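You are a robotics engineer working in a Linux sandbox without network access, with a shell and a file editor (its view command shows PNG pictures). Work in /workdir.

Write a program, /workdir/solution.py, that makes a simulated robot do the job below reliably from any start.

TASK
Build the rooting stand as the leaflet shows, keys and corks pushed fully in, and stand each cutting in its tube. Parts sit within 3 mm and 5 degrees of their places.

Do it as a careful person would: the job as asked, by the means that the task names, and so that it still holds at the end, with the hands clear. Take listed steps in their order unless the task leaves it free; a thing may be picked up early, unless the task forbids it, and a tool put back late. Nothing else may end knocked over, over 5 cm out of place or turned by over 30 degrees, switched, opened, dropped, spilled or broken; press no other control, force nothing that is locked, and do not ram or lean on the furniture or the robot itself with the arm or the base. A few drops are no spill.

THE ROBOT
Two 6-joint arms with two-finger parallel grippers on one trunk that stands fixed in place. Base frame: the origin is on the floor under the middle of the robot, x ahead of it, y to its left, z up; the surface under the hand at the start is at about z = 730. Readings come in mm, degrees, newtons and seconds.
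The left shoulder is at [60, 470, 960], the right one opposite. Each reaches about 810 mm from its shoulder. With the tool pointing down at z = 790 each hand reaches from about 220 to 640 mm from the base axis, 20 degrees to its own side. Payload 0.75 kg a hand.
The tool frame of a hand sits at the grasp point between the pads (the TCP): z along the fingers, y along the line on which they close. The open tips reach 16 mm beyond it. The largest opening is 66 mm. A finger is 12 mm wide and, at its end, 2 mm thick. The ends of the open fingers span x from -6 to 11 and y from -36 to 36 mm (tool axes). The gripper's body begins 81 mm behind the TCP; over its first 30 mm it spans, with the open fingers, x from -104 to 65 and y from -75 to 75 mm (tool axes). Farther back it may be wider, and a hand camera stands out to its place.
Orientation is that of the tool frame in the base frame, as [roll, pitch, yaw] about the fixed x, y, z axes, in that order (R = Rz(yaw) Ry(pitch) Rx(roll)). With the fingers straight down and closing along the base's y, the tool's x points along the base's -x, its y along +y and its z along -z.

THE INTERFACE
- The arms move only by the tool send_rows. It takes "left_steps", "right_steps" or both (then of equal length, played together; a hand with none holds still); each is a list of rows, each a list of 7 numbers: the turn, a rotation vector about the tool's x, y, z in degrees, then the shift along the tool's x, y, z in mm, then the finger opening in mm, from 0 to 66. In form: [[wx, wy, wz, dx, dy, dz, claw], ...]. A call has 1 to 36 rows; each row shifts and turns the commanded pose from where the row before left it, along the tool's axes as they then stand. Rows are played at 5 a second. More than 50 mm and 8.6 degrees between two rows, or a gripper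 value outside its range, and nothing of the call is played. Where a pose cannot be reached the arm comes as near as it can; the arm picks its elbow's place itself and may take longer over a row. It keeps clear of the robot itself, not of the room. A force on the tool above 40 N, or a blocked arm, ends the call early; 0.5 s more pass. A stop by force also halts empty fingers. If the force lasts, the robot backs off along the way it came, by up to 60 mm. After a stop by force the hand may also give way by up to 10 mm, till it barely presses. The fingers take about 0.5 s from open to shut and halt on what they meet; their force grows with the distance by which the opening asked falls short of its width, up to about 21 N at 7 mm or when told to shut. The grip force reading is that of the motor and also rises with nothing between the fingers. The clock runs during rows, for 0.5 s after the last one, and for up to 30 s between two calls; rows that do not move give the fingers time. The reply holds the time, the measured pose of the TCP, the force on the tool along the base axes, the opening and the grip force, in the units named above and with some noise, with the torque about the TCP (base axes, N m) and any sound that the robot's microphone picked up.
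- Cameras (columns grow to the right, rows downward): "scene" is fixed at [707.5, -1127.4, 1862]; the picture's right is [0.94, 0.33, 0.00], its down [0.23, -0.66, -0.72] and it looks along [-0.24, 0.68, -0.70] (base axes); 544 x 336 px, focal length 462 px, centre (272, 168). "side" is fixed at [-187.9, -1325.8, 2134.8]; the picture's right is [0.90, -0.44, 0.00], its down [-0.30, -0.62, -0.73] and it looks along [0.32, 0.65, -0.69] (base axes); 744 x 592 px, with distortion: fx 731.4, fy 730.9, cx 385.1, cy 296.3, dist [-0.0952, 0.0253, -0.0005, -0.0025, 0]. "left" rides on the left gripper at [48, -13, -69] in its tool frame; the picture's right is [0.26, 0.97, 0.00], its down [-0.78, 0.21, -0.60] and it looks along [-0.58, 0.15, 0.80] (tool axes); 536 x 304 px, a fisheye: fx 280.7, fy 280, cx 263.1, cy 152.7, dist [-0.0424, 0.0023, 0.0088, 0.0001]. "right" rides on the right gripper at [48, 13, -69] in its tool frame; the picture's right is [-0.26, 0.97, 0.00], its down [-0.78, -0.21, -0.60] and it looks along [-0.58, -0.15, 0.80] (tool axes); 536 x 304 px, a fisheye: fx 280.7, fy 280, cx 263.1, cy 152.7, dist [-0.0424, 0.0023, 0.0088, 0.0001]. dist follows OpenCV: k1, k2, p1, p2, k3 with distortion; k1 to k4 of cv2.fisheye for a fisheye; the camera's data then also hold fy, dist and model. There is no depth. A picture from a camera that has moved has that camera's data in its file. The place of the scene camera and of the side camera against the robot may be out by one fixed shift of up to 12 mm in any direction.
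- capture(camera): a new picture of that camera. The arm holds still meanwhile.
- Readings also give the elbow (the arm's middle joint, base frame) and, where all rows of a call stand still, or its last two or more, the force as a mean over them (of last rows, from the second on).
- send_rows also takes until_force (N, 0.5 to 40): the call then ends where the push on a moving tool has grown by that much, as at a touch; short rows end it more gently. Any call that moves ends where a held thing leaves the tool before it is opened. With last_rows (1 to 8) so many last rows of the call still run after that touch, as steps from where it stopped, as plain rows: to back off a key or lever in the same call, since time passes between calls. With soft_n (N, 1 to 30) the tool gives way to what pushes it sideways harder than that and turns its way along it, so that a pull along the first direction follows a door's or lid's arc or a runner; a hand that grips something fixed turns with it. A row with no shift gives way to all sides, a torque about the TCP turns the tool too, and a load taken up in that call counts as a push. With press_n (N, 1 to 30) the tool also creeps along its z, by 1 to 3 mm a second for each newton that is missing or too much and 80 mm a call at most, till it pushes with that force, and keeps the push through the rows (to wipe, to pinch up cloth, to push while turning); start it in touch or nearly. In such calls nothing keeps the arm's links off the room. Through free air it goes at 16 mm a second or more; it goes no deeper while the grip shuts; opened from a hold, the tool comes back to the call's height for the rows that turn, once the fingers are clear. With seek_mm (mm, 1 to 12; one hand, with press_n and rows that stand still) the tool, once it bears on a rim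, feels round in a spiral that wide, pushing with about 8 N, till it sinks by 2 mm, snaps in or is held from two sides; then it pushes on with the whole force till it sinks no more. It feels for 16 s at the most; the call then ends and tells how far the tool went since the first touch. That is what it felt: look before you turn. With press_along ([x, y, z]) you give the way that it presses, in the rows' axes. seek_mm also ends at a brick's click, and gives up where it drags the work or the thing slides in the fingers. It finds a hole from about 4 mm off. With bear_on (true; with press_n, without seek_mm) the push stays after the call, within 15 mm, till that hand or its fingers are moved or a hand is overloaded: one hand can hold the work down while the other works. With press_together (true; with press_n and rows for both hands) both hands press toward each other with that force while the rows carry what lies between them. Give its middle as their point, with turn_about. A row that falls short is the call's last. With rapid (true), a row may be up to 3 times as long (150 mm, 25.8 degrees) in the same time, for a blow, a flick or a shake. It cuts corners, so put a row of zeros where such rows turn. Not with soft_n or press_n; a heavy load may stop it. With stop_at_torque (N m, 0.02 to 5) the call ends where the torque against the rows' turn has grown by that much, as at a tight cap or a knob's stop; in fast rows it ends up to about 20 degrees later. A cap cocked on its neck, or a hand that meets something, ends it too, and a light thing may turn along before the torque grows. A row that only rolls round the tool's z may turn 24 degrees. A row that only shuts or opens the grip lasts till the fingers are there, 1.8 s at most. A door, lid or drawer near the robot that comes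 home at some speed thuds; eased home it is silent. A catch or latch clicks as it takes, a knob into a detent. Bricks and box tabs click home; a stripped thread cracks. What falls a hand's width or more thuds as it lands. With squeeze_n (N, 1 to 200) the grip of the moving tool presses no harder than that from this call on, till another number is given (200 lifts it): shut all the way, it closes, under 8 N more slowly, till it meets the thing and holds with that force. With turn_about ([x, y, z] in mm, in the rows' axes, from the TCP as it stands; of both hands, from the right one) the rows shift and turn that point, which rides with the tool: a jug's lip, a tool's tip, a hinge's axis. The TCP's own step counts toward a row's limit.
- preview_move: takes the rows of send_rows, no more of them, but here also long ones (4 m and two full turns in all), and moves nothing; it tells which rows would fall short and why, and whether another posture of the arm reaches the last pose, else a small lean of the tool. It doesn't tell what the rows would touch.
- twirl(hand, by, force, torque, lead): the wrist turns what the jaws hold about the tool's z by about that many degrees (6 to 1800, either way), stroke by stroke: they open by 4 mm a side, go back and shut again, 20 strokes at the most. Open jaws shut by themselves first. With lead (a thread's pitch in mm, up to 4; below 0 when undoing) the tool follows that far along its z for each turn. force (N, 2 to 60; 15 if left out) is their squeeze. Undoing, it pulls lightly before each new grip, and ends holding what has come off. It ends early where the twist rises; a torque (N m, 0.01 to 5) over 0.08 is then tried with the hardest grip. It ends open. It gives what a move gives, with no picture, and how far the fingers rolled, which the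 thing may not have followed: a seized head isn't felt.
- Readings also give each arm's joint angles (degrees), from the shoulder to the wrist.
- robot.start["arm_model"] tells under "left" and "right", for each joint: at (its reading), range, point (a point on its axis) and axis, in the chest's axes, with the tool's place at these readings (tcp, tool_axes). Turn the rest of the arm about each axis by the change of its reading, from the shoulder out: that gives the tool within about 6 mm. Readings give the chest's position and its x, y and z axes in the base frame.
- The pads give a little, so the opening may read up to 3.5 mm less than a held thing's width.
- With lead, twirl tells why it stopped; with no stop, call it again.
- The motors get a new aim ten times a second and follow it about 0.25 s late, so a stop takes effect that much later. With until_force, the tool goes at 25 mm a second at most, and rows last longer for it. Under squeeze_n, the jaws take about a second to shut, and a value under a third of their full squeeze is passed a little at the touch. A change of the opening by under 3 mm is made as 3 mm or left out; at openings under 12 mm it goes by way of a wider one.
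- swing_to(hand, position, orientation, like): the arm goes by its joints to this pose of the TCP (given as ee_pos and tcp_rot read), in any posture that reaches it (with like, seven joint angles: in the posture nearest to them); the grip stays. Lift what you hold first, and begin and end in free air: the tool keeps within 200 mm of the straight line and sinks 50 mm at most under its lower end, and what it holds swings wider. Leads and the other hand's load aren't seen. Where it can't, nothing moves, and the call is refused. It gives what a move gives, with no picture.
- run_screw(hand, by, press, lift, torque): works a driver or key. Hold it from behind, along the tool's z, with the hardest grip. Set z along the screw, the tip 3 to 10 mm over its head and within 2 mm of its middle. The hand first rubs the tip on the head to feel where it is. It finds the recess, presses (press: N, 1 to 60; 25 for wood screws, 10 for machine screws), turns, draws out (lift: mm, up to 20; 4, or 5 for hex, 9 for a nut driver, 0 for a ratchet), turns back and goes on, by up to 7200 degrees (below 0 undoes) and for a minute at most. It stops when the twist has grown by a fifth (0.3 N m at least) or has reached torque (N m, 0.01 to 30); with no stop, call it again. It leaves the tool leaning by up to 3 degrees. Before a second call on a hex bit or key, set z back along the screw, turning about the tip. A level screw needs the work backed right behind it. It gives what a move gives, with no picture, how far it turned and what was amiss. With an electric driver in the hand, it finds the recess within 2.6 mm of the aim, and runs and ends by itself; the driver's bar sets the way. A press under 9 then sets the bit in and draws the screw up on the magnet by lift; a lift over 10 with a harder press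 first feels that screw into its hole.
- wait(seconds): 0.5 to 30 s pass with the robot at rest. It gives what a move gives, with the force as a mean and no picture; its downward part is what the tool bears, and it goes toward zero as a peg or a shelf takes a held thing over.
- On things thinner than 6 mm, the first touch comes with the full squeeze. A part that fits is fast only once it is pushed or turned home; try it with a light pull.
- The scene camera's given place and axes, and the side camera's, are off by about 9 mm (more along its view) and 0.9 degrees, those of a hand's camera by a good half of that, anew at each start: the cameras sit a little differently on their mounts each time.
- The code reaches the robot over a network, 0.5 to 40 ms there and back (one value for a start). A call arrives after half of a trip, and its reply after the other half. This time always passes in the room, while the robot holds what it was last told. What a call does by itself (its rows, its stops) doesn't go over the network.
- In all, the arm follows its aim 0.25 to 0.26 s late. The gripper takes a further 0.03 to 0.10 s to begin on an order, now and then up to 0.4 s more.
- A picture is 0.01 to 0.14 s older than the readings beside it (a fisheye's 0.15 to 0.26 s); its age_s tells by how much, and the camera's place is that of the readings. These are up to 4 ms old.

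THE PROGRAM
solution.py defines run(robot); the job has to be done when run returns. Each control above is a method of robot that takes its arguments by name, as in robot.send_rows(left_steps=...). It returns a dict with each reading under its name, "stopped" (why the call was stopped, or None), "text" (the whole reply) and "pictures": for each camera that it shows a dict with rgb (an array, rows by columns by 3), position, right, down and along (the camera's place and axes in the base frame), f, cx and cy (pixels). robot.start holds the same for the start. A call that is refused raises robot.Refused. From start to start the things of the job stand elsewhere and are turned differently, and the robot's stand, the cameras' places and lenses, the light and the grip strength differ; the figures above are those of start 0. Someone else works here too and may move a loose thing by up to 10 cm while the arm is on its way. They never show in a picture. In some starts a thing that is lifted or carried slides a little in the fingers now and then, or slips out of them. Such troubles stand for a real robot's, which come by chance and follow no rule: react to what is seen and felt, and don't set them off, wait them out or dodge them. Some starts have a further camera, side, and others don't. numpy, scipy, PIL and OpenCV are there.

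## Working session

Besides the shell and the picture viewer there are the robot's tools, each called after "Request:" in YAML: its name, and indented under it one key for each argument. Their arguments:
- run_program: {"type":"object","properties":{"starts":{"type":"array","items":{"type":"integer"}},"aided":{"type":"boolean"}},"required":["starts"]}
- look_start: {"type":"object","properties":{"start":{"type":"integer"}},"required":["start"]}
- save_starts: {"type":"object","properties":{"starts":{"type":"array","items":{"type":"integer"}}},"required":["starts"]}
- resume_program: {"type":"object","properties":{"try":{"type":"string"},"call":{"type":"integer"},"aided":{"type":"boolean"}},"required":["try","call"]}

Start 0 reads:
time_s: 0.0
left_ee_pos: [270.9, 100.4, 1078.9]
left_tcp_rot: [179.3, -0.5, 179.8]
left_contact_force: [-0.1, 0.1, -1.0]
left_torque: [-0.01, -0.04, 0.02]
left_gripper_width: 65.9
left_gripper_force: 0.0
left_joint angles: [60.2, 14.3, 0.0, 67.5, 0.1, 99.1, 60.0]
left_elbow: [125.0, 355.9, 1236.0]
right_ee_pos: [311.0, -733.2, 1077.2]
right_tcp_rot: [179.0, -1.2, 179.8]
right_contact_force: [0.1, -0.4, 0.0]
right_torque: [0.01, 0.01, 0.01]
right_gripper_width: 65.9
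right_gripper_force: 0.0
right_joint angles: [-46.2, 2.0, 0.0, 84.3, -0.2, 95.2, -46.1]
right_elbow: [108.0, -521.1, 1258.1]
chest position: [0.0, -0.0, 960.2]
chest axes: [[1.0, 0.0, 0.0], [0.0, 1.0, 0.0], [0.0, 0.0, 1.0]]
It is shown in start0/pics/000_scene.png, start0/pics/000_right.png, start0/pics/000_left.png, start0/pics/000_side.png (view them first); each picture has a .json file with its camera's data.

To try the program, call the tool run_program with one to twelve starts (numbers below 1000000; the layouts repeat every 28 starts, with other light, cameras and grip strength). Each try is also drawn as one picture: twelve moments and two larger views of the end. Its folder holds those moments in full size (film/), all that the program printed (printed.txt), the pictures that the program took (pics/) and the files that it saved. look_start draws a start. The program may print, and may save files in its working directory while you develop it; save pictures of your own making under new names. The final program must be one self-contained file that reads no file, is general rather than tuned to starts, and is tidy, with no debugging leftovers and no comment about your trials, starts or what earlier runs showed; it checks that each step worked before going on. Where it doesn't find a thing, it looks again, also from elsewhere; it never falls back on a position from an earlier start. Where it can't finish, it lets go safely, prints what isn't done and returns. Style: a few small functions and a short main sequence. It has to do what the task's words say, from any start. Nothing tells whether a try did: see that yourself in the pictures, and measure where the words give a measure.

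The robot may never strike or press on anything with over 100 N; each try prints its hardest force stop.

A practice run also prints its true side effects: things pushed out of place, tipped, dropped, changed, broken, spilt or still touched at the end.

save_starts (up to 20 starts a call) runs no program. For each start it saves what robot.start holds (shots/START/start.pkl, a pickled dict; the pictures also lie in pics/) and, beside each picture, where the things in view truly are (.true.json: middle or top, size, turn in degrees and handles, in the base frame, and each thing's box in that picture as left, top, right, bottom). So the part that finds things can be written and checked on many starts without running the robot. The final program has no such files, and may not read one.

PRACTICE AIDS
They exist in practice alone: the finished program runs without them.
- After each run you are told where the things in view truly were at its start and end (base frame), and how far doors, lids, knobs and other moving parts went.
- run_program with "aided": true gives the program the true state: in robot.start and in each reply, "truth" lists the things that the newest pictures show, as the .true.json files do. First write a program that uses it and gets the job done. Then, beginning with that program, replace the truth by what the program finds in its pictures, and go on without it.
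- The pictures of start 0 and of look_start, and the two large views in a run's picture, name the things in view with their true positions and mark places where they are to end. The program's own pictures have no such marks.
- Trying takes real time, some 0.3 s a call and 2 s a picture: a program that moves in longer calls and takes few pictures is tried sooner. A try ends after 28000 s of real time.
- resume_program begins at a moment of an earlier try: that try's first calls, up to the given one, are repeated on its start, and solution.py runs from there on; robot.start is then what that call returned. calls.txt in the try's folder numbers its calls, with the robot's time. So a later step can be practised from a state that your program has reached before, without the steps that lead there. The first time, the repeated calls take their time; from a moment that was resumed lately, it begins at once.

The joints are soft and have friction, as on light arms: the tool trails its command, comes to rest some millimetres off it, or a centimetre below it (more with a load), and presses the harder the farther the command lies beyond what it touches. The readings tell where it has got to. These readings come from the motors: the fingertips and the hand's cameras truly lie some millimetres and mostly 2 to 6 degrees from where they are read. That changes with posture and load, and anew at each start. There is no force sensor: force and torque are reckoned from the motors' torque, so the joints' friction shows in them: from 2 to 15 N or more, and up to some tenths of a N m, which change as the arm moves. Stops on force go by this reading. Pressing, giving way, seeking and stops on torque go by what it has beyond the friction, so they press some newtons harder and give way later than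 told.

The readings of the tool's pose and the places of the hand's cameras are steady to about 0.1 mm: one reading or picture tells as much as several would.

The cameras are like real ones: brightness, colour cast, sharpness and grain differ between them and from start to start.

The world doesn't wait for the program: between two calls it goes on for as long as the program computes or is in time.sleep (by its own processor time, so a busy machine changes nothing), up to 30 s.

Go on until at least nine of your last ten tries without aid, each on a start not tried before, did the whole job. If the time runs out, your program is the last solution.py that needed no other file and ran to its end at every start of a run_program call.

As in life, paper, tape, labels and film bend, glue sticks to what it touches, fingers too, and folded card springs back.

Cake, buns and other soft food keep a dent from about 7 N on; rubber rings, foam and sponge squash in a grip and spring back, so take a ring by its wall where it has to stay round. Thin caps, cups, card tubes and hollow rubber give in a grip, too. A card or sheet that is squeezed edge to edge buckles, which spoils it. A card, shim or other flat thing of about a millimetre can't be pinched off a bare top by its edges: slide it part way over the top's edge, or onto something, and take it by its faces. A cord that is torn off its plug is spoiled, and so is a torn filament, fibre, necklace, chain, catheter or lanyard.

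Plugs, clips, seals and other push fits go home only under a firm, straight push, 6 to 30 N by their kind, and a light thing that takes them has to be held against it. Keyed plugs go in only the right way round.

```bash
cd /workdir; ls -laR . | head -50; cat start0/pics/*.json; nproc; free -g; python3 -c "import cv2, scipy, numpy; print(cv2.__version__, scipy.__version__, numpy.__version__)"
```

```text
.:
total 16
drwxr-xr-x  4 agent agent 4096 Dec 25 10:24 .
drwxr-xr-x 22 root  root  4096 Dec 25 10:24 ..
drwxr-xr-x  2 agent agent 4096 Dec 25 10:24 pics
drwxr-xr-x  3 agent agent 4096 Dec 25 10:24 start0

./pics:
total 8
drwxr-xr-x 2 agent agent 4096 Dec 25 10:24 .
drwxr-xr-x 4 agent agent 4096 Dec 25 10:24 ..

./start0:
total 12
drwxr-xr-x 3 agent agent 4096 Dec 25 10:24 .
drwxr-xr-x 4 agent agent 4096 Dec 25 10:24 ..
drwxr-xr-x 2 agent agent 4096 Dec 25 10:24 pics

./start0/pics:
total 1468
drwxr-xr-x 2 agent agent   4096 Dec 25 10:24 .
drwxr-xr-x 3 agent agent   4096 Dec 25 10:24 ..
-rw-r--r-- 1 agent agent    271 Jan  1  1970 000_left.json
-rw-r--r-- 1 agent agent 236227 Jan  1  1970 000_left.png
-rw-r--r-- 1 agent agent    274 Jan  1  1970 000_right.json
-rw-r--r-- 1 agent agent 263964 Jan  1  1970 000_right.png
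-rw-r--r-- 1 agent agent    195 Jan  1  1970 000_scene.json
-rw-r--r-- 1 agent agent 275908 Jan  1  1970 000_scene.png
-rw-r--r-- 1 agent agent    279 Jan  1  1970 000_side.json
-rw-r--r-- 1 agent agent 692666 Jan  1  1970 000_side.png
{"position": [223.8, 86.7, 1149.8], "right": [-0.2512, 0.9678, 0.0144], "down": [0.7809, 0.1939, 0.5938], "along": [0.5719, 0.1605, -0.8045], "f": 280.7, "cx": 263.1, "cy": 152.7, "fy": 280.0, "dist": [-0.0424, 0.0023, 0.0088, 0.0001], "model": "fisheye", "age_s": 0.193}{"position": [264.4, -721.1, 1147.2], "right": [0.2603, 0.9655, 0.0124], "down": [0.7864, -0.2194, 0.5775], "along": [0.5603, -0.1406, -0.8163], "f": 280.7, "cx": 263.1, "cy": 152.7, "fy": 280.0, "dist": [-0.0424, 0.0023, 0.0088, 0.0001], "model": "fisheye", "age_s": 0.247}{"position": [707.5, -1127.4, 1862.0], "right": [0.9436, 0.3311, 0.0], "down": [0.2312, -0.6589, -0.7159], "along": [-0.237, 0.6755, -0.6982], "f": 461.6, "cx": 272.0, "cy": 168.0, "age_s": 0.04}{"position": [-187.9, -1325.8, 2134.8], "right": [0.8983, -0.4394, 0.0], "down": [-0.3015, -0.6163, -0.7275], "along": [0.3197, 0.6535, -0.6861], "f": 731.4, "cx": 385.1, "cy": 296.3, "fy": 730.9, "dist": [-0.0952, 0.0253, -0.0005, -0.0025, 0], "model": "radial", "age_s": 0.073}2
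               total        used        free      shared  buff/cache   available
Mem:               3           0           3           0           0           3
Swap:              0           0           0
4.12.0 1.16.1 2.3.5
```

View /workdir/start0/pics/000_scene.png

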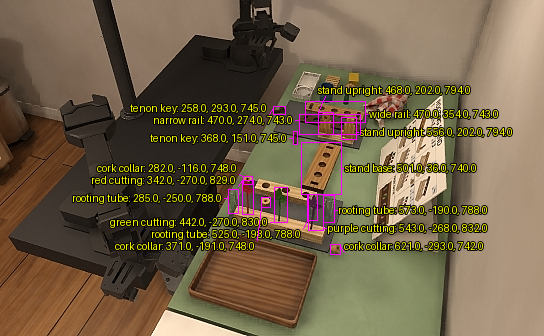

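View /workdir/start0/pics/000_right.png

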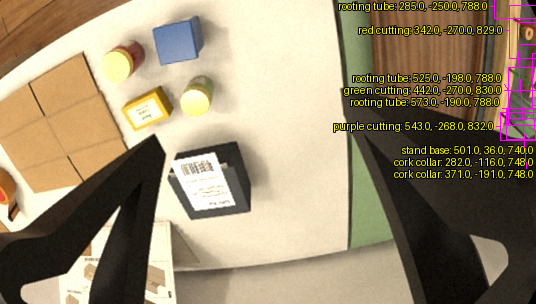

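View /workdir/start0/pics/000_left.png

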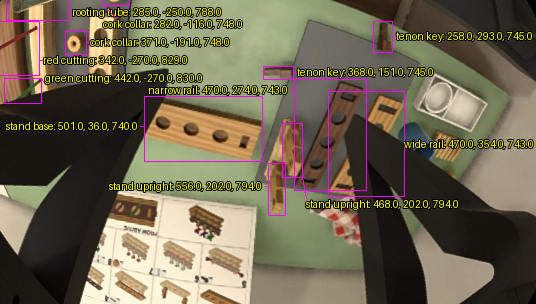

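View /workdir/start0/pics/000_side.png

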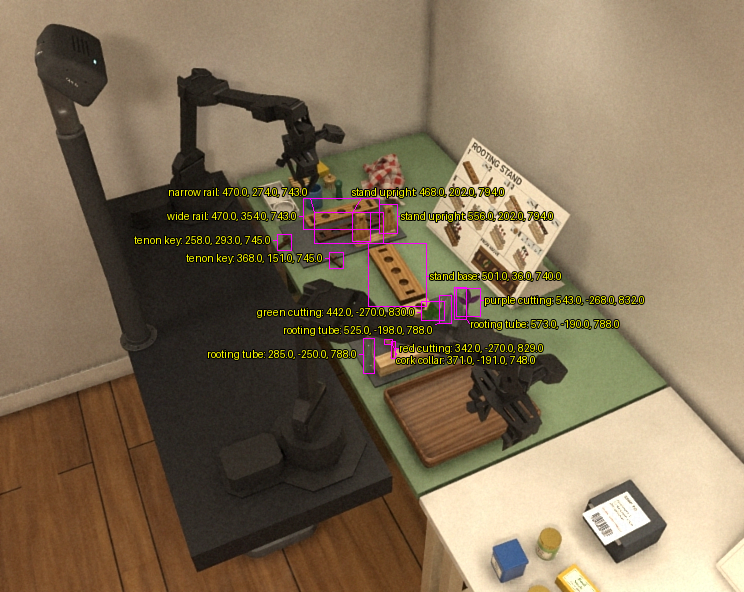

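Request:
save_starts:
  starts: [0,1,2,3,4,5,6,7,8,9,10,11,12,13,14,15,16,17,18,19]

```text
shots/0: start.pkl, pics/000_scene.true.json, pics/000_right.true.json, pics/000_left.true.json, pics/000_side.true.json
shots/1: start.pkl, pics/000_scene.true.json, pics/000_right.true.json, pics/000_left.true.json, pics/000_side.true.json
shots/2: start.pkl, pics/000_scene.true.json, pics/000_right.true.json, pics/000_left.true.json, pics/000_side.true.json
shots/3: start.pkl, pics/000_scene.true.json, pics/000_right.true.json, pics/000_left.true.json, pics/000_side.true.json
shots/4: start.pkl, pics/000_scene.true.json, pics/000_right.true.json, pics/000_left.true.json, pics/000_side.true.json
shots/5: start.pkl, pics/000_scene.true.json, pics/000_right.true.json, pics/000_left.true.json, pics/000_side.true.json
shots/6: start.pkl, pics/000_scene.true.json, pics/000_right.true.json, pics/000_left.true.json, pics/000_side.true.json
shots/7: start.pkl, pics/000_scene.true.json, pics/000_right.true.json, pics/000_left.true.json, pics/000_side.true.json
shots/8: start.pkl, pics/000_scene.true.json, pics/000_right.true.json, pics/000_left.true.json, pics/000_side.true.json
shots/9: start.pkl, pics/000_scene.true.json, pics/000_right.true.json, pics/000_left.true.json, pics/000_side.true.json
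shots/10: start.pkl, pics/000_scene.true.json, pics/000_right.true.json, pics/000_left.true.json, pics/000_side.true.json
shots/11: start.pkl, pics/000_scene.true.json, pics/000_right.true.json, pics/000_left.true.json, pics/000_side.true.json
shots/12: start.pkl, pics/000_scene.true.json, pics/000_right.true.json, pics/000_left.true.json, pics/000_side.true.json
shots/13: start.pkl, pics/000_scene.true.json, pics/000_right.true.json, pics/000_left.true.json, pics/000_side.true.json
shots/14: start.pkl, pics/000_scene.true.json, pics/000_right.true.json, pics/000_left.true.json, pics/000_side.true.json
shots/15: start.pkl, pics/000_scene.true.json, pics/000_right.true.json, pics/000_left.true.json, pics/000_side.true.json
shots/16: start.pkl, pics/000_scene.true.json, pics/000_right.true.json, pics/000_left.true.json, pics/000_side.true.json
shots/17: start.pkl, pics/000_scene.true.json, pics/000_right.true.json, pics/000_left.true.json, pics/000_side.true.json
shots/18: start.pkl, pics/000_scene.true.json, pics/000_right.true.json, pics/000_left.true.json, pics/000_side.true.json
shots/19: start.pkl, pics/000_scene.true.json, pics/000_right.true.json, pics/000_left.true.json, pics/000_side.true.json
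```

Request:
look_start:
  start: 1

```text
time_s: 0.0
left_ee_pos: [281.9, 62.4, 1062.1]
left_tcp_rot: [179.1, -0.5, 179.8]
left_contact_force: [0.5, -0.5, 0.4]
left_torque: [0.02, 0.02, 0.03]
left_gripper_width: 66.0
left_gripper_force: 0.0
left_joint angles: [61.5, 22.9, 0.0, 57.7, 0.0, 100.4, 61.2]
left_elbow: [142.0, 319.1, 1212.9]
right_ee_pos: [336.3, -247.5, 1042.0]
right_tcp_rot: [-179.5, -0.6, 180.0]
right_contact_force: [0.7, -0.4, -0.2]
right_torque: [0.03, 0.0, -0.02]
right_gripper_width: 66.0
right_gripper_force: 0.0
right_joint angles: [38.8, -0.3, 0.0, 93.8, 0.0, 87.3, 38.8]
right_elbow: [105.0, -433.7, 1260.2]
chest position: [0.0, -0.0, 960.0]
chest axes: [[1.0, 0.0004, 0.0], [-0.0004, 1.0, 0.0], [0.0, 0.0, 1.0]]
pictures: runs/002_start1/pics/000_scene.png, runs/002_start1/pics/000_right.png, runs/002_start1/pics/000_left.png, runs/002_start1/pics/000_side.png
```

Request:
save_starts:
  starts: [20,21,22,23,24,25,26,27]

```text
shots/20: start.pkl, pics/000_scene.true.json, pics/000_right.true.json, pics/000_left.true.json, pics/000_side.true.json
shots/21: start.pkl, pics/000_scene.true.json, pics/000_right.true.json, pics/000_left.true.json, pics/000_side.true.json
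shots/22: start.pkl, pics/000_scene.true.json, pics/000_right.true.json, pics/000_left.true.json, pics/000_side.true.json
shots/23: start.pkl, pics/000_scene.true.json, pics/000_right.true.json, pics/000_left.true.json, pics/000_side.true.json
shots/24: start.pkl, pics/000_scene.true.json, pics/000_right.true.json, pics/000_left.true.json, pics/000_side.true.json
shots/25: start.pkl, pics/000_scene.true.json, pics/000_right.true.json, pics/000_left.true.json, pics/000_side.true.json
shots/26: start.pkl, pics/000_scene.true.json, pics/000_right.true.json, pics/000_left.true.json, pics/000_side.true.json
shots/27: start.pkl, pics/000_scene.true.json, pics/000_right.true.json, pics/000_left.true.json, pics/000_side.true.json
```

```bash
cd /workdir; ls shots/0 shots/0/pics runs runs/*; cat shots/0/pics/000_scene.true.json; echo; python3 -c "
import pickle
d=pickle.load(open('shots/0/start.pkl','rb'))
for k,v in d.items():
    if k=='pictures':
        for c,p in v.items(): print(c,{a:(b if a!='rgb' else b.shape) for a,b in p.items()})
    else: print(k,v)
"
```

```text
runs:
002_start1

runs/002_start1:
pics

shots/0:
pics
start.pkl

shots/0/pics:
000_left.json
000_left.png
000_left.true.json
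000_right.json
000_right.png
000_right.true.json
000_scene.json
000_scene.png
000_scene.true.json
000_side.json
000_side.png
000_side.true.json
{"time_s": 0.0, "things": [{"name": "stand base", "centre": [501.0, 36.0, 740.0], "size": [230.0, 76.0, 20.0], "yaw": -92.0, "tilt": 0, "foot_top_z": [730.0, 750.0], "box": [301, 142, 341, 194]}, {"name": "stand upright", "centre": [468.0, 202.0, 794.0], "size": [12.0, 52.0, 101.0], "yaw": -90.0, "tilt": 0, "foot_top_z": [743.0, 844.0], "box": [318, 112, 333, 134]}, {"name": "tenon key", "centre": [368.0, 151.0, 745.0], "size": [45.0, 14.0, 22.0], "yaw": -69.0, "tilt": 11, "foot_top_z": [729.0, 760.0], "box": [293, 131, 297, 144]}, {"name": "stand upright", "centre": [556.0, 202.0, 794.0], "size": [12.0, 52.0, 101.0], "yaw": -90.0, "tilt": 0, "foot_top_z": [743.0, 844.0], "box": [341, 117, 356, 139]}, {"name": "tenon key", "centre": [258.0, 293.0, 745.0], "size": [45.0, 14.0, 22.0], "yaw": -166.0, "tilt": 13, "foot_top_z": [729.0, 761.0], "box": [273, 106, 285, 114]}, {"name": "wide rail", "centre": [470.0, 354.0, 743.0], "size": [230.0, 54.0, 10.0], "yaw": 0.0, "tilt": 0, "foot_top_z": [738.0, 748.0], "box": [305, 101, 365, 122]}, {"name": "narrow rail", "centre": [470.0, 274.0, 743.0], "size": [230.0, 44.0, 10.0], "yaw": 0.0, "tilt": 0, "foot_top_z": [738.0, 748.0], "box": [299, 114, 360, 134]}, {"name": "rooting tube", "centre": [285.0, -250.0, 788.0], "size": [26.0, 26.0, 100.0], "yaw": 83.0, "tilt": 0, "foot_top_z": [738.0, 838.0], "box": [228, 189, 238, 213]}, {"name": "green cutting", "centre": [442.0, -270.0, 830.0], "size": [53.0, 12.0, 174.0], "yaw": -30.0, "tilt": 2, "foot_top_z": [742.0, 917.0], "box": [274, 187, 287, 222]}, {"name": "rooting tube", "centre": [573.0, -190.0, 788.0], "size": [26.0, 26.0, 100.0], "yaw":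 -12.0, "tilt": 0, "foot_top_z": [738.0, 838.0], "box": [323, 195, 334, 222]}, {"name": "purple cutting", "centre": [543.0, -268.0, 832.0], "size": [58.0, 9.0, 177.0], "yaw": -30.0, "tilt": 2, "foot_top_z": [742.0, 921.0], "box": [308, 194, 323, 230]}, {"name": "rooting tube", "centre": [525.0, -198.0, 788.0], "size": [26.0, 26.0, 100.0], "yaw": 112.0, "tilt": 0, "foot_top_z": [738.0, 838.0], "box": [307, 194, 317, 220]}, {"name": "red cutting", "centre": [342.0, -270.0, 829.0], "size": [50.0, 11.0, 172.0], "yaw": -30.0, "tilt": 2, "foot_top_z": [742.0, 916.0], "box": [242, 180, 253, 214]}, {"name": "cork collar", "centre": [282.0, -116.0, 748.0], "size": [29.0, 29.0, 21.0], "yaw": 126.0, "tilt": 0, "foot_top_z": [738.0, 759.0], "box": [243, 176, 252, 184]}, {"name": "cork collar", "centre": [371.0, -191.0, 748.0], "size": [29.0, 29.0, 21.0], "yaw": 47.0, "tilt": 0, "foot_top_z": [738.0, 759.0], "box": [261, 197, 270, 207]}, {"name": "cork collar", "centre": [621.0, -293.0, 742.0], "size": [29.0, 29.0, 21.0], "yaw": -28.0, "tilt": 62, "foot_top_z": [722.0, 763.0], "box": [330, 244, 340, 254]}]}
stopped None
text time_s: 0.0
left_ee_pos: [270.9, 100.4, 1078.9]
left_tcp_rot: [179.3, -0.5, 179.8]
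left_contact_force: [-0.1, 0.1, -1.0]
left_torque: [-0.01, -0.04, 0.02]
left_gripper_width: 65.9
left_gripper_force: 0.0
left_joint angles: [60.2, 14.3, 0.0, 67.5, 0.1, 99.1, 60.0]
left_elbow: [125.0, 355.9, 1236.0]
right_ee_pos: [311.0, -733.2, 1077.2]
right_tcp_rot: [179.0, -1.2, 179.8]
right_contact_force: [0.1, -0.4, 0.0]
right_torque: [0.01, 0.01, 0.01]
right_gripper_width: 65.9
right_gripper_force: 0.0
right_joint angles: [-46.2, 2.0, 0.0, 84.3, -0.2, 95.2, -46.1]
right_elbow: [108.0, -521.1, 1258.1]
chest position: [0.0, -0.0, 960.2]
chest axes: [[1.0, 0.0, 0.0], [0.0, 1.0, 0.0], [0.0, 0.0, 1.0]]
time_s 0.0
left_ee_pos [270.9, 100.4, 1078.9]
left_tcp_rot [179.3, -0.5, 179.8]
left_contact_force [-0.1, 0.1, -1.0]
left_torque [-0.01, -0.04, 0.02]
left_gripper_width 65.9
left_gripper_force 0.0
left_joint angles [60.2, 14.3, 0.0, 67.5, 0.1, 99.1, 60.0]
left_elbow [125.0, 355.9, 1236.0]
right_ee_pos [311.0, -733.2, 1077.2]
right_tcp_rot [179.0, -1.2, 179.8]
right_contact_force [0.1, -0.4, 0.0]
right_torque [0.01, 0.01, 0.01]
right_gripper_width 65.9
right_gripper_force 0.0
right_joint angles [-46.2, 2.0, 0.0, 84.3, -0.2, 95.2, -46.1]
right_elbow [108.0, -521.1, 1258.1]
chest position [0.0, -0.0, 960.2]
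chest axes [[1.0, 0.0, 0.0], [0.0, 1.0, 0.0], [0.0, 0.0, 1.0]]
scene {'position': array([  707.5, -1127.4,  1862. ]), 'right': array([0.9436, 0.3311, 0.    ]), 'down': array([ 0.2312, -0.6589, -0.7159]), 'along': array([-0.237 ,  0.6755, -0.6982]), 'f': 461.6, 'cx': 272.0, 'cy': 168.0, 'age_s': 0.04, 'rgb': (336, 544, 3)}
right {'position': array([ 264.4, -721.1, 1147.2]), 'right': array([0.2603, 0.9655, 0.0124]), 'down': array([ 0.7864, -0.2194,  0.5775]), 'along': array([ 0.5603, -0.1406, -0.8163]), 'f': 280.7, 'cx': 263.1, 'cy': 152.7, 'fy': 280.0, 'dist': array([-0.0424,  0.0023,  0.0088,  0.0001]), 'model': 'fisheye', 'age_s': 0.247, 'rgb': (304, 536, 3)}
left {'position': array([ 223.8,   86.7, 1149.8]), 'right': array([-0.2512,  0.9678,  0.0144]), 'down': array([0.7809, 0.1939, 0.5938]), 'along': array([ 0.5719,  0.1605, -0.8045]), 'f': 280.7, 'cx': 263.1, 'cy': 152.7, 'fy': 280.0, 'dist': array([-0.0424,  0.0023,  0.0088,  0.0001]), 'model': 'fisheye', 'age_s': 0.193, 'rgb': (304, 536, 3)}
side {'position': array([ -187.9, -1325.8,  2134.8]), 'right': array([ 0.8983, -0.4394,  0.    ]), 'down': array([-0.3015, -0.6163, -0.7275]), 'along': array([ 0.3197,  0.6535, -0.6861]), 'f': 731.4, 'cx': 385.1, 'cy': 296.3, 'fy': 730.9, 'dist': array([-0.0952,  0.0253, -0.0005, -0.0025,  0.    ]), 'model': 'radial', 'age_s': 0.073, 'rgb': (592, 744, 3)}
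arm_model {'left': {'at': [60.25, 14.28, 0.0, 67.54, 0.09, 99.09, 60.02], 'range': [[-175.0, 175.0], [-104.0, 70.0], [0.0, 0.0], [2.0, 178.0], [-175.0, 175.0], [-105.0, 126.0], [-175.0, 175.0]], 'point': [[60.0, 470.0, -48.1], [60.0, 470.0, 0.0], [60.0, 470.0, 0.0], [125.3, 355.7, 276.1], [223.6, 183.8, 304.5], [272.7, 97.9, 318.7], [271.7, 99.2, 214.0]], 'axis': [[0.0, 0.0, -1.0], [0.8682, 0.4962, 0.0], [0.0, 0.0, 0.0], [0.8682, 0.4962, 0.0], [-0.4912, 0.8593, -0.1423], [0.8683, 0.496, -0.0016], [0.0093, -0.013, 0.9999]], 'slides': [False, False, False, False, False, False, False], 'tcp': [270.9, 100.5, 119.0], 'tool_axes': [[-1.0, 0.0034, 0.0085], [0.0036, 0.9999, 0.013], [-0.0085, 0.013, -0.9999]]}, 'right': {'at': [-46.25, 2.02, 0.0, 84.34, -0.2, 95.24, -46.13], 'range': [[-175.0, 175.0], [-104.0, 70.0], [0.0, 0.0], [2.0, 178.0], [-175.0, 175.0], [-105.0, 126.0], [-175.0, 175.0]], 'point': [[60.0, -470.0, -48.0], [60.0, -470.0, 0.0], [60.0, -470.0, 0.0], [108.5, -520.6, 297.7], [246.5, -664.8, 310.4], [315.5, -736.9, 316.8], [313.2, -735.0, 212.1]], 'axis': [[0.0, 0.0, 1.0], [0.7223, 0.6916, 0.0], [0.0, 0.0, 0.0], [0.7223, 0.6916, 0.0], [0.6902, -0.7208, 0.0635], [0.7225, 0.6914, -0.0036], [-0.0219, 0.0177, -0.9996]], 'slides': [False, False, False, False, False, False, False], 'tcp': [311.2, -733.3, 117.1], 'tool_axes': [[-0.9998, 0.0029, 0.0212], [0.0033, 0.9998, 0.0177], [-0.0211, 0.0177, -0.9996]]}}
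```

View /workdir/runs/002_start1/pics/000_scene.png

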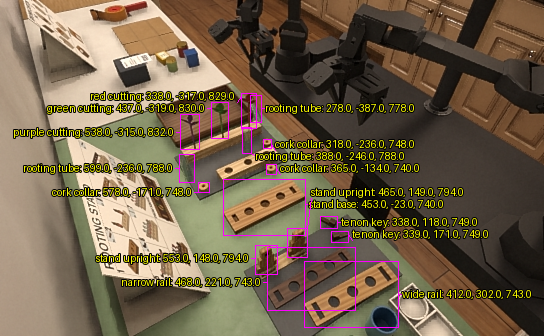

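```bash
cd /workdir; mkdir -p w; cat > w/tab.py <<'E'
import json,pickle,glob
for s in range(28):
    d=pickle.load(open(f'shots/{s}/start.pkl','rb'))
    th={}
    for f in glob.glob(f'shots/{s}/pics/*.true.json'):
        for t in json.load(open(f))['things']:
            th[(t['name'],tuple(t['centre']))]=t
    print('==',s,list(d['pictures']),d['left_ee_pos'],d['right_ee_pos'],d['pictures']['scene']['position'],d['chest position'])
    for k in sorted(th):
        t=th[k]; print('   ',t['name'],[int(x) for x in t['centre']],[int(x) for x in t['size']],int(t['yaw']),t['tilt'], {a:b for a,b in t.items() if a not in('name','centre','size','yaw','tilt','box','foot_top_z')} or '')
E
python3 w/tab.py | head -250
```

```text
== 0 ['scene', 'right', 'left', 'side'] [270.9, 100.4, 1078.9] [311.0, -733.2, 1077.2] [  707.5 -1127.4  1862. ] [0.0, -0.0, 960.2]
    cork collar [282, -116, 748] [29, 29, 21] 126 0 
    cork collar [371, -191, 748] [29, 29, 21] 47 0 
    cork collar [621, -293, 742] [29, 29, 21] -28 62 
    green cutting [442, -270, 830] [53, 12, 174] -30 2 
    narrow rail [470, 274, 743] [230, 44, 10] 0 0 
    purple cutting [543, -268, 832] [58, 9, 177] -30 2 
    red cutting [342, -270, 829] [50, 11, 172] -30 2 
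    rooting tube [285, -250, 788] [26, 26, 100] 83 0 
    rooting tube [525, -198, 788] [26, 26, 100] 112 0 
    rooting tube [573, -190, 788] [26, 26, 100] -12 0 
    stand base [501, 36, 740] [230, 76, 20] -92 0 
    stand upright [468, 202, 794] [12, 52, 101] -90 0 
    stand upright [556, 202, 794] [12, 52, 101] -90 0 
    tenon key [258, 293, 745] [45, 14, 22] -166 13 
    tenon key [368, 151, 745] [45, 14, 22] -69 11 
    wide rail [470, 354, 743] [230, 54, 10] 0 0 
== 1 ['scene', 'right', 'left', 'side'] [281.9, 62.4, 1062.1] [336.3, -247.5, 1042.0] [ 745.3  482.1 1524.3] [0.0, -0.0, 960.0]
    cork collar [318, -236, 748] [29, 29, 21] 113 0 
    cork collar [365, -134, 740] [29, 29, 21] -167 0 
    cork collar [578, -171, 748] [29, 29, 21] 60 0 
    green cutting [437, -319, 830] [53, 12, 174] -30 1 
    narrow rail [468, 221, 743] [230, 44, 10] -1 0 
    purple cutting [538, -315, 832] [58, 9, 177] -30 2 
    red cutting [338, -317, 829] [50, 11, 172] -30 2 
    rooting tube [278, -387, 778] [26, 26, 100] -125 44 
    rooting tube [388, -246, 788] [26, 26, 100] -32 0 
    rooting tube [599, -236, 788] [26, 26, 100] -54 0 
    stand base [453, -23, 740] [230, 76, 20] 179 0 
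    stand upright [465, 149, 794] [12, 52, 101] -91 0 
    stand upright [553, 148, 794] [12, 52, 101] -91 0 
    tenon key [338, 118, 749] [45, 14, 22] -66 0 
    tenon key [339, 171, 749] [45, 14, 22] 166 0 
    wide rail [412, 302, 743] [230, 54, 10] -5 0 
== 2 ['scene', 'right', 'left', 'side'] [389.7, 148.0, 979.3] [263.5, -118.7, 1072.3] [ 603.5 -582.5 1511.4] [-0.1, 0.1, 960.0]
    cork collar [254, -229, 742] [29, 29, 21] -101 62 
    cork collar [298, -148, 748] [29, 29, 21] -114 0 
    cork collar [345, -35, 742] [29, 29, 21] -63 62 
    green cutting [435, -222, 830] [53, 12, 174] -32 1 
    narrow rail [470, 324, 743] [230, 44, 10] 0 0 
    purple cutting [536, -221, 832] [58, 9, 177] -32 2 
    red cutting [335, -216, 829] [50, 11, 172] -32 2 
    rooting tube [280, -64, 788] [26, 26, 100] -155 0 
    rooting tube [547, -140, 788] [26, 26, 100] -42 0 
    rooting tube [664, -220, 743] [26, 26, 100] -90 90 
    stand base [540, 48, 740] [230, 76, 20] 167 0 
    stand upright [468, 252, 794] [12, 52, 101] -90 0 
    stand upright [556, 252, 794] [12, 52, 101] -90 0 
    tenon key [264, 235, 746] [45, 14, 22] 167 16 
    tenon key [326, 315, 749] [45, 14, 22] -98 0 
    wide rail [470, 404, 743] [230, 54, 10] 0 0 
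== 3 ['scene', 'right', 'left', 'side'] [334.7, 111.7, 979.3] [386.0, -157.2, 979.0] [ 701.9 -675.5 1388.8] [0.0, 0.1, 960.0]
    cork collar [264, -85, 740] [29, 29, 21] -47 0 
    cork collar [432, -187, 748] [29, 29, 21] 24 0 
    cork collar [629, -249, 742] [29, 29, 21] -29 62 
    green cutting [449, -264, 830] [53, 12, 174] -30 1 
    narrow rail [470, 274, 743] [230, 44, 10] 0 0 
    purple cutting [550, -260, 832] [58, 9, 177] -30 2 
    red cutting [350, -261, 829] [50, 11, 172] -30 2 
    rooting tube [272, -160, 780] [26, 26, 100] 103 0 
    rooting tube [321, -165, 788] [26, 26, 100] 59 0 
    rooting tube [601, -125, 788] [26, 26, 100] 99 0 
    stand base [483, 41, 740] [230, 76, 20] 132 0 
    stand upright [468, 202, 794] [12, 52, 101] -90 0 
    stand upright [556, 202, 794] [12, 52, 101] -90 0 
    tenon key [256, 191, 745] [45, 14, 22] -143 13 
    tenon key [337, 174, 749] [45, 14, 22] -136 0 
    wide rail [470, 354, 743] [230, 54, 10] 0 0 
== 4 ['scene', 'right', 'left', 'side'] [316.0, 156.5, 1040.1] [333.9, -112.9, 1018.7] [ 749.5 -388.  1587.1] [-0.1, -0.0, 960.1]
    cork collar [315, -140, 740] [29, 29, 21] 61 0 
    cork collar [609, -100, 748] [29, 29, 21] -143 0 
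    cork collar [676, -132, 742] [29, 29, 21] 101 62 
    green cutting [491, -229, 830] [53, 12, 174] -32 1 
    narrow rail [520, 324, 743] [230, 44, 10] 0 0 
    purple cutting [592, -228, 832] [58, 9, 177] -32 2 
    red cutting [391, -224, 829] [50, 11, 172] -32 2 
    rooting tube [414, 3, 756] [26, 26, 100] -176 74 
    rooting tube [441, -156, 788] [26, 26, 100] 113 0 
    rooting tube [594, -169, 788] [26, 26, 100] 111 0 
    stand base [485, 81, 740] [230, 76, 20] -169 0 
    stand upright [518, 252, 794] [12, 52, 101] -90 0 
    stand upright [606, 252, 794] [12, 52, 101] -90 0 
    tenon key [295, 228, 737] [45, 14, 22] -121 90 
    tenon key [486, 210, 737] [45, 14, 22] -176 90 
    wide rail [520, 404, 743] [230, 54, 10] 0 0 
== 5 ['scene', 'right', 'left', 'side'] [281.8, 62.9, 1061.6] [350.8, -226.8, 1081.1] [ 661.8  415.4 1597.7] [0.2, -0.0, 959.9]
    cork collar [335, -334, 748] [29, 29, 21] 9 0 
    cork collar [364, -131, 740] [29, 29, 21] -32 0 
    cork collar [443, -260, 748] [29, 29, 21] 15 0 
    green cutting [487, -319, 830] [53, 12, 174] -30 1 
    narrow rail [515, 213, 743] [230, 44, 10] 0 0 
    purple cutting [588, -315, 832] [58, 9, 177] -30 2 
    red cutting [387, -317, 829] [50, 11, 172] -30 2 
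    rooting tube [330, -282, 788] [26, 26, 100] -57 0 
    rooting tube [575, -245, 788] [26, 26, 100] -47 0 
    rooting tube [611, -175, 788] [26, 26, 100] 153 0 
    stand base [498, -8, 740] [230, 76, 20] 13 0 
    stand upright [513, 141, 794] [12, 52, 101] -90 0 
    stand upright [601, 142, 794] [12, 52, 101] -90 0 
    tenon key [317, 208, 749] [45, 14, 22] -159 0 
    tenon key [399, 126, 749] [45, 14, 22] -57 0 
    wide rail [515, 293, 743] [230, 54, 10] 0 0 
== 6 ['scene', 'right', 'left', 'side'] [314.6, 162.1, 1034.0] [276.8, -80.0, 1053.8] [ 795.4 -460.2 1485.7] [-0.1, 0.0, 960.1]
    cork collar [276, -132, 748] [29, 29, 21] 146 0 
    cork collar [371, -109, 748] [29, 29, 21] -99 0 
    cork collar [530, -116, 748] [29, 29, 21] -49 0 
    green cutting [435, -174, 830] [53, 12, 174] -31 1 
    narrow rail [470, 374, 743] [230, 44, 10] 0 0 
    purple cutting [536, -171, 832] [58, 9, 177] -31 2 
    red cutting [336, -170, 829] [50, 11, 172] -31 2 
    rooting tube [321, 69, 743] [26, 26, 100] 1 90 
    rooting tube [448, -92, 788] [26, 26, 100] -31 0 
    rooting tube [656, -66, 743] [26, 26, 100] -96 90 
    stand base [526, 135, 740] [230, 76, 20] -96 0 
    stand upright [468, 302, 794] [12, 52, 101] -90 0 
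    stand upright [556, 302, 794] [12, 52, 101] -90 0 
    tenon key [246, 300, 737] [45, 14, 22] 130 90 
    tenon key [311, 405, 749] [45, 14, 22] 14 0 
    wide rail [470, 454, 743] [230, 54, 10] 0 0 
== 7 ['scene', 'right', 'left', 'side'] [274.7, 89.2, 1056.4] [268.9, -105.2, 1077.7] [ 631.7 -631.3 1425.6] [-0.3, 0.0, 959.8]
    cork collar [257, -256, 742] [29, 29, 21] -97 62 
    cork collar [295, -112, 748] [29, 29, 21] -64 0 
    cork collar [616, -134, 743] [29, 29, 21] -61 61 
    green cutting [437, -269, 830] [53, 12, 174] -30 1 
    narrow rail [466, 262, 743] [230, 44, 10] -3 0 
    purple cutting [538, -265, 832] [58, 9, 177] -30 2 
    red cutting [338, -267, 829] [50, 11, 172] -30 2 
    rooting tube [306, -201, 788] [26, 26, 100] 128 0 
    rooting tube [391, -182, 788] [26, 26, 100] 79 0 
    rooting tube [603, -198, 788] [26, 26, 100] -123 0 
    stand base [459, 38, 740] [230, 76, 20] -148 0 
    stand upright [461, 190, 794] [12, 52, 101] -93 0 
    stand upright [549, 186, 794] [12, 52, 101] -93 0 
    tenon key [313, 287, 749] [45, 14, 22] -72 0 
    tenon key [371, 192, 749] [45, 14, 22] -93 0 
    wide rail [470, 342, 743] [230, 54, 10] -3 0 
== 8 ['scene', 'right', 'left', 'side'] [275.2, 87.9, 1055.9] [310.1, -169.7, 1080.0] [ -62.8  479.4 1935.6] [0.2, -0.0, 960.1]
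    cork collar [310, -352, 740] [29, 29, 21] 119 0 
    cork collar [344, -137, 742] [29, 29, 21] -24 62 
    cork collar [469, -228, 748] [29, 29, 21] -81 0 
    green cutting [487, -319, 830] [53, 12, 174] -30 1 
    narrow rail [520, 224, 743] [230, 44, 10] 0 0 
    purple cutting [588, -315, 832] [58, 9, 177] -30 2 
    red cutting [387, -317, 829] [50, 11, 172] -30 2 
    rooting tube [572, -218, 788] [26, 26, 100] -162 0 
    rooting tube [575, -261, 788] [26, 26, 100] 8 0 
    rooting tube [700, -217, 767] [26, 26, 100] 159 56 
    stand base [506, 22, 740] [230, 76, 20] 169 0 
    stand upright [518, 152, 794] [12, 52, 101] -90 0 
    stand upright [606, 152, 794] [12, 52, 101] -90 0 
    tenon key [297, 114, 737] [45, 14, 22] -93 90 
    tenon key [451, 136, 749] [45, 14, 22] -43 0 
    wide rail [520, 304, 743] [230, 54, 10] 0 0 
== 9 ['scene', 'right', 'left', 'side'] [333.4, 114.1, 1003.9] [422.9, -302.9, 1014.9] [ 806.6 -609.2 1509.2] [0.2, 0.0, 960.0]
    cork collar [282, -303, 748] [29, 29, 21] -166 0 
    cork collar [306, -133, 740] [29, 29, 21] 153 0 
    cork collar [590, -260, 748] [29, 29, 21] 104 0 
    green cutting [437, -332, 830] [53, 12, 174] -30 1 
    narrow rail [470, 224, 743] [230, 44, 10] 0 0 
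    purple cutting [538, -328, 832] [58, 9, 177] -30 2 
    red cutting [338, -328, 829] [50, 11, 172] -30 2 
    rooting tube [342, -258, 788] [26, 26, 100] 148 0 
    rooting tube [527, -265, 788] [26, 26, 100] -111 0 
    rooting tube [672, -323, 743] [26, 26, 100] 89 90 
    stand base [500, -32, 740] [230, 76, 20] -41 0 
    stand upright [468, 152, 794] [12, 52, 101] -90 0 
    stand upright [556, 152, 794] [12, 52, 101] -90 0 
    tenon key [256, 235, 745] [45, 14, 22] 150 12 
    tenon key [272, 115, 741] [45, 14, 22] 120 0 
    wide rail [470, 304, 743] [230, 54, 10] 0 0 
== 10 ['scene', 'right', 'left', 'side'] [335.8, 109.6, 1032.9] [390.6, -145.3, 978.8] [ 696.9 -575.  1576.5] [0.1, 0.1, 960.1]
    cork collar [307, -290, 742] [29, 29, 21] -62 62 
    cork collar [309, -164, 740] [29, 29, 21] -116 0 
    cork collar [614, -197, 748] [29, 29, 21] 6 0 
    green cutting [487, -269, 830] [53, 12, 174] -30 1 
    narrow rail [520, 274, 743] [230, 44, 10] 0 0 
    purple cutting [588, -265, 832] [58, 9, 177] -30 2 
    red cutting [387, -267, 829] [50, 11, 172] -30 2 
    rooting tube [466, -212, 788] [26, 26, 100] 39 0 
    rooting tube [651, -135, 788] [26, 26, 100] 179 0 
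    rooting tube [729, -280, 743] [26, 26, 100] 87 90 
    stand base [461, 38, 740] [230, 76, 20] -149 0 
    stand upright [518, 202, 794] [12, 52, 101] -90 0 
    stand upright [606, 202, 794] [12, 52, 101] -90 0 
    tenon key [357, 298, 749] [45, 14, 22] -155 0 
    tenon key [668, 184, 741] [45, 14, 22] -90 0 
    wide rail [520, 354, 743] [230, 54, 10] 0 0 
== 11 ['scene', 'right', 'left', 'side'] [270.8, 102.0, 1090.0] [310.5, -168.1, 1083.1] [ 251.3 -721.2 1407.6] [0.1, -0.0, 960.1]
    cork collar [324, -324, 742] [29, 29, 21] -67 62 
    cork collar [332, -132, 740] [29, 29, 21] -137 0 
    cork collar [470, -235, 748] [29, 29, 21] 11 0 
    green cutting [499, -327, 830] [53, 12, 174] -29 1 
    narrow rail [515, 218, 743] [230, 44, 10] 1 0 
    purple cutting [600, -321, 832] [58, 9, 177] -29 2 
    red cutting [399, -327, 829] [50, 11, 172] -29 2 
    rooting tube [342, -223, 788] [26, 26, 100] -175 0 
    rooting tube [622, -211, 788] [26, 26, 100] -66 0 
    rooting tube [623, -160, 788] [26, 26, 100] 152 0 
    stand base [493, 26, 740] [230, 76, 20] -2 0 
    stand upright [514, 146, 794] [12, 52, 101] -89 0 
    stand upright [602, 147, 794] [12, 52, 101] -89 0 
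    tenon key [318, 107, 747] [45, 14, 22] 23 17 
    tenon key [375, 208, 749] [45, 14, 22] 81 0 
    wide rail [513, 298, 743] [230, 54, 10] 1 0 
== 12 ['scene', 'right', 'left', 'side'] [332.2, 119.1, 979.3] [396.0, -258.1, 1061.3] [ 625.5 -494.4 1642.5] [-0.0, 0.0, 959.9]
    cork collar [322, -136, 740] [29, 29, 21] 172 0 
    cork collar [331, -267, 742] [29, 29, 21] -121 62 
    cork collar [681, -328, 742] [29, 29, 21] 62 62 
    green cutting [504, -326, 830] [53, 12, 174] -34 1 
    narrow rail [515, 218, 743] [230, 44, 10] -1 0 
    purple cutting [605, -328, 832] [58, 9, 177] -34 2 
    red cutting [404, -317, 829] [50, 11, 172] -34 2 
    rooting tube [424, -257, 788] [26, 26, 100] -59 0 
    rooting tube [596, -235, 788] [26, 26, 100] -161 0 
    rooting tube [633, -190, 788] [26, 26, 100] -83 0 
    stand base [441, -27, 740] [230, 76, 20] 170 0 
    stand upright [512, 146, 794] [12, 52, 101] -91 0 
    stand upright [600, 144, 794] [12, 52, 101] -91 0 
    tenon key [314, 183, 748] [45, 14, 22] 32 19 
    tenon key [384, 93, 737] [45, 14, 22] -176 90 
    wide rail [517, 298, 743] [230, 54, 10] -1 0 
== 13 ['scene', 'right', 'left', 'side'] [378.2, 277.8, 1063.2] [347.2, -60.1, 978.3] [ 245.1 -627.1 1353.3] [0.1, 0.0, 960.0]
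    cork collar [272, -64, 742] [29, 29, 21] -95 62 
    cork collar [457, -124, 748] [29, 29, 21] -83 0 
    cork collar [556, -71, 748] [29, 29, 21] 22 0 
    green cutting [454, -187, 830] [53, 12, 174] -31 2 
    narrow rail [470, 374, 743] [230, 44, 10] 0 0 
    purple cutting [555, -186, 832] [58, 9, 177] -31 2 
    red cutting [354, -186, 829] [50, 11, 172] -31 2 
    rooting tube [298, -178, 788] [26, 26, 100] 99 0 
    rooting tube [378, 56, 743] [26, 26, 100] -2 90 
    rooting tube [661, -82, 767] [26, 26, 100] -29 57 
    stand base [502, 147, 740] [230, 76, 20] 170 0 
    stand upright [468, 302, 794] [12, 52, 101] -90 0 
    stand upright [556, 302, 794] [12, 52, 101] -90 0 
    tenon key [269, 308, 748] [45, 14, 22] -18 20 
    tenon key [316, 428, 749] [45, 14, 22] -175 0 
    wide rail [470, 454, 743] [230, 54, 10] 0 0 
== 14 ['scene', 'right', 'left', 'side'] [347.0, 60.1, 978.3] [405.6, -235.1, 1012.5] [ 838.8  421.6 1534.2] [0.1, 0.0, 959.8]
    cork collar [383, -336, 748] [29, 29, 21] -159 0 
    cork collar [461, -243, 748] [29, 29, 21] -159 0 
    cork collar [507, -251, 748] [29, 29, 21] -88 0 
    green cutting [542, -317, 830] [53, 12, 174] -28 1 
    narrow rail [568, 215, 743] [230, 44, 10] -1 0 
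    purple cutting [643, -309, 832] [58, 9, 177] -28 2 
    red cutting [442, -319, 829] [50, 11, 172] -28 2 
    rooting tube [360, -177, 780] [26, 26, 100] 119 0 
    rooting tube [516, -99, 757] [26, 26, 100] 103 72 
    rooting tube [723, -239, 780] [26, 26, 100] -123 0 
    stand base [539, -11, 740] [230, 76, 20] 39 0 Traceback (most recent call last):
  File "/workdir/w/tab.py", line 8, in <module>
    print('==',s,list(d['pictures']),d['left_ee_pos'],d['right_ee_pos'],d['pictures']['scene']['position'],d['chest position'])
    ~~~~~^^^^^^^^^^^^^^^^^^^^^^^^^^^^^^^^^^^^^^^^^^^^^^^^^^^^^^^^^^^^^^^^^^^^^^^^^^^^^^^^^^^^^^^^^^^^^^^^^^^^^^^^^^^^^^^^^^^^^^
BrokenPipeError: [Errno 32] Broken pipe
```

```bash
cd /workdir; cat > w/mont.py <<'E'
import sys,cv2,numpy as np
def mont(files,out,cols=2,scale=1.0):
    ims=[cv2.imread(f) if isinstance(f,str) else f for f in files]
    ims=[cv2.resize(i,None,fx=scale,fy=scale,interpolation=cv2.INTER_CUBIC) for i in ims]
    h=max(i.shape[0] for i in ims); w=max(i.shape[1] for i in ims)
    rows=(len(ims)+cols-1)//cols
    M=np.zeros((rows*h,cols*w,3),np.uint8)
    for k,i in enumerate(ims):
        M[k//cols*h:k//cols*h+i.shape[0],k%cols*w:k%cols*w+i.shape[1]]=i
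        if isinstance(files[k],str): cv2.putText(M,'/'.join(files[k].split('/')[-3:]).replace('/pics',''),(k%cols*w+3,k//cols*h+12),0,0.4,(0,255,255),1)
    cv2.imwrite(out,M)
if __name__=='__main__':
    mont(sys.argv[4:],sys.argv[1],int(sys.argv[2]),float(sys.argv[3]))
E
python3 w/mont.py w/a.png 3 1 shots/{0,1,2,3,4,5,6,7,8,9,10,11}/pics/000_scene.png;  python3 w/mont.py w/b.png 3 1 shots/{0,1,2,3,4,5,6,7,8,9,10,11}/pics/000_left.png
```

```text
(no output)
```

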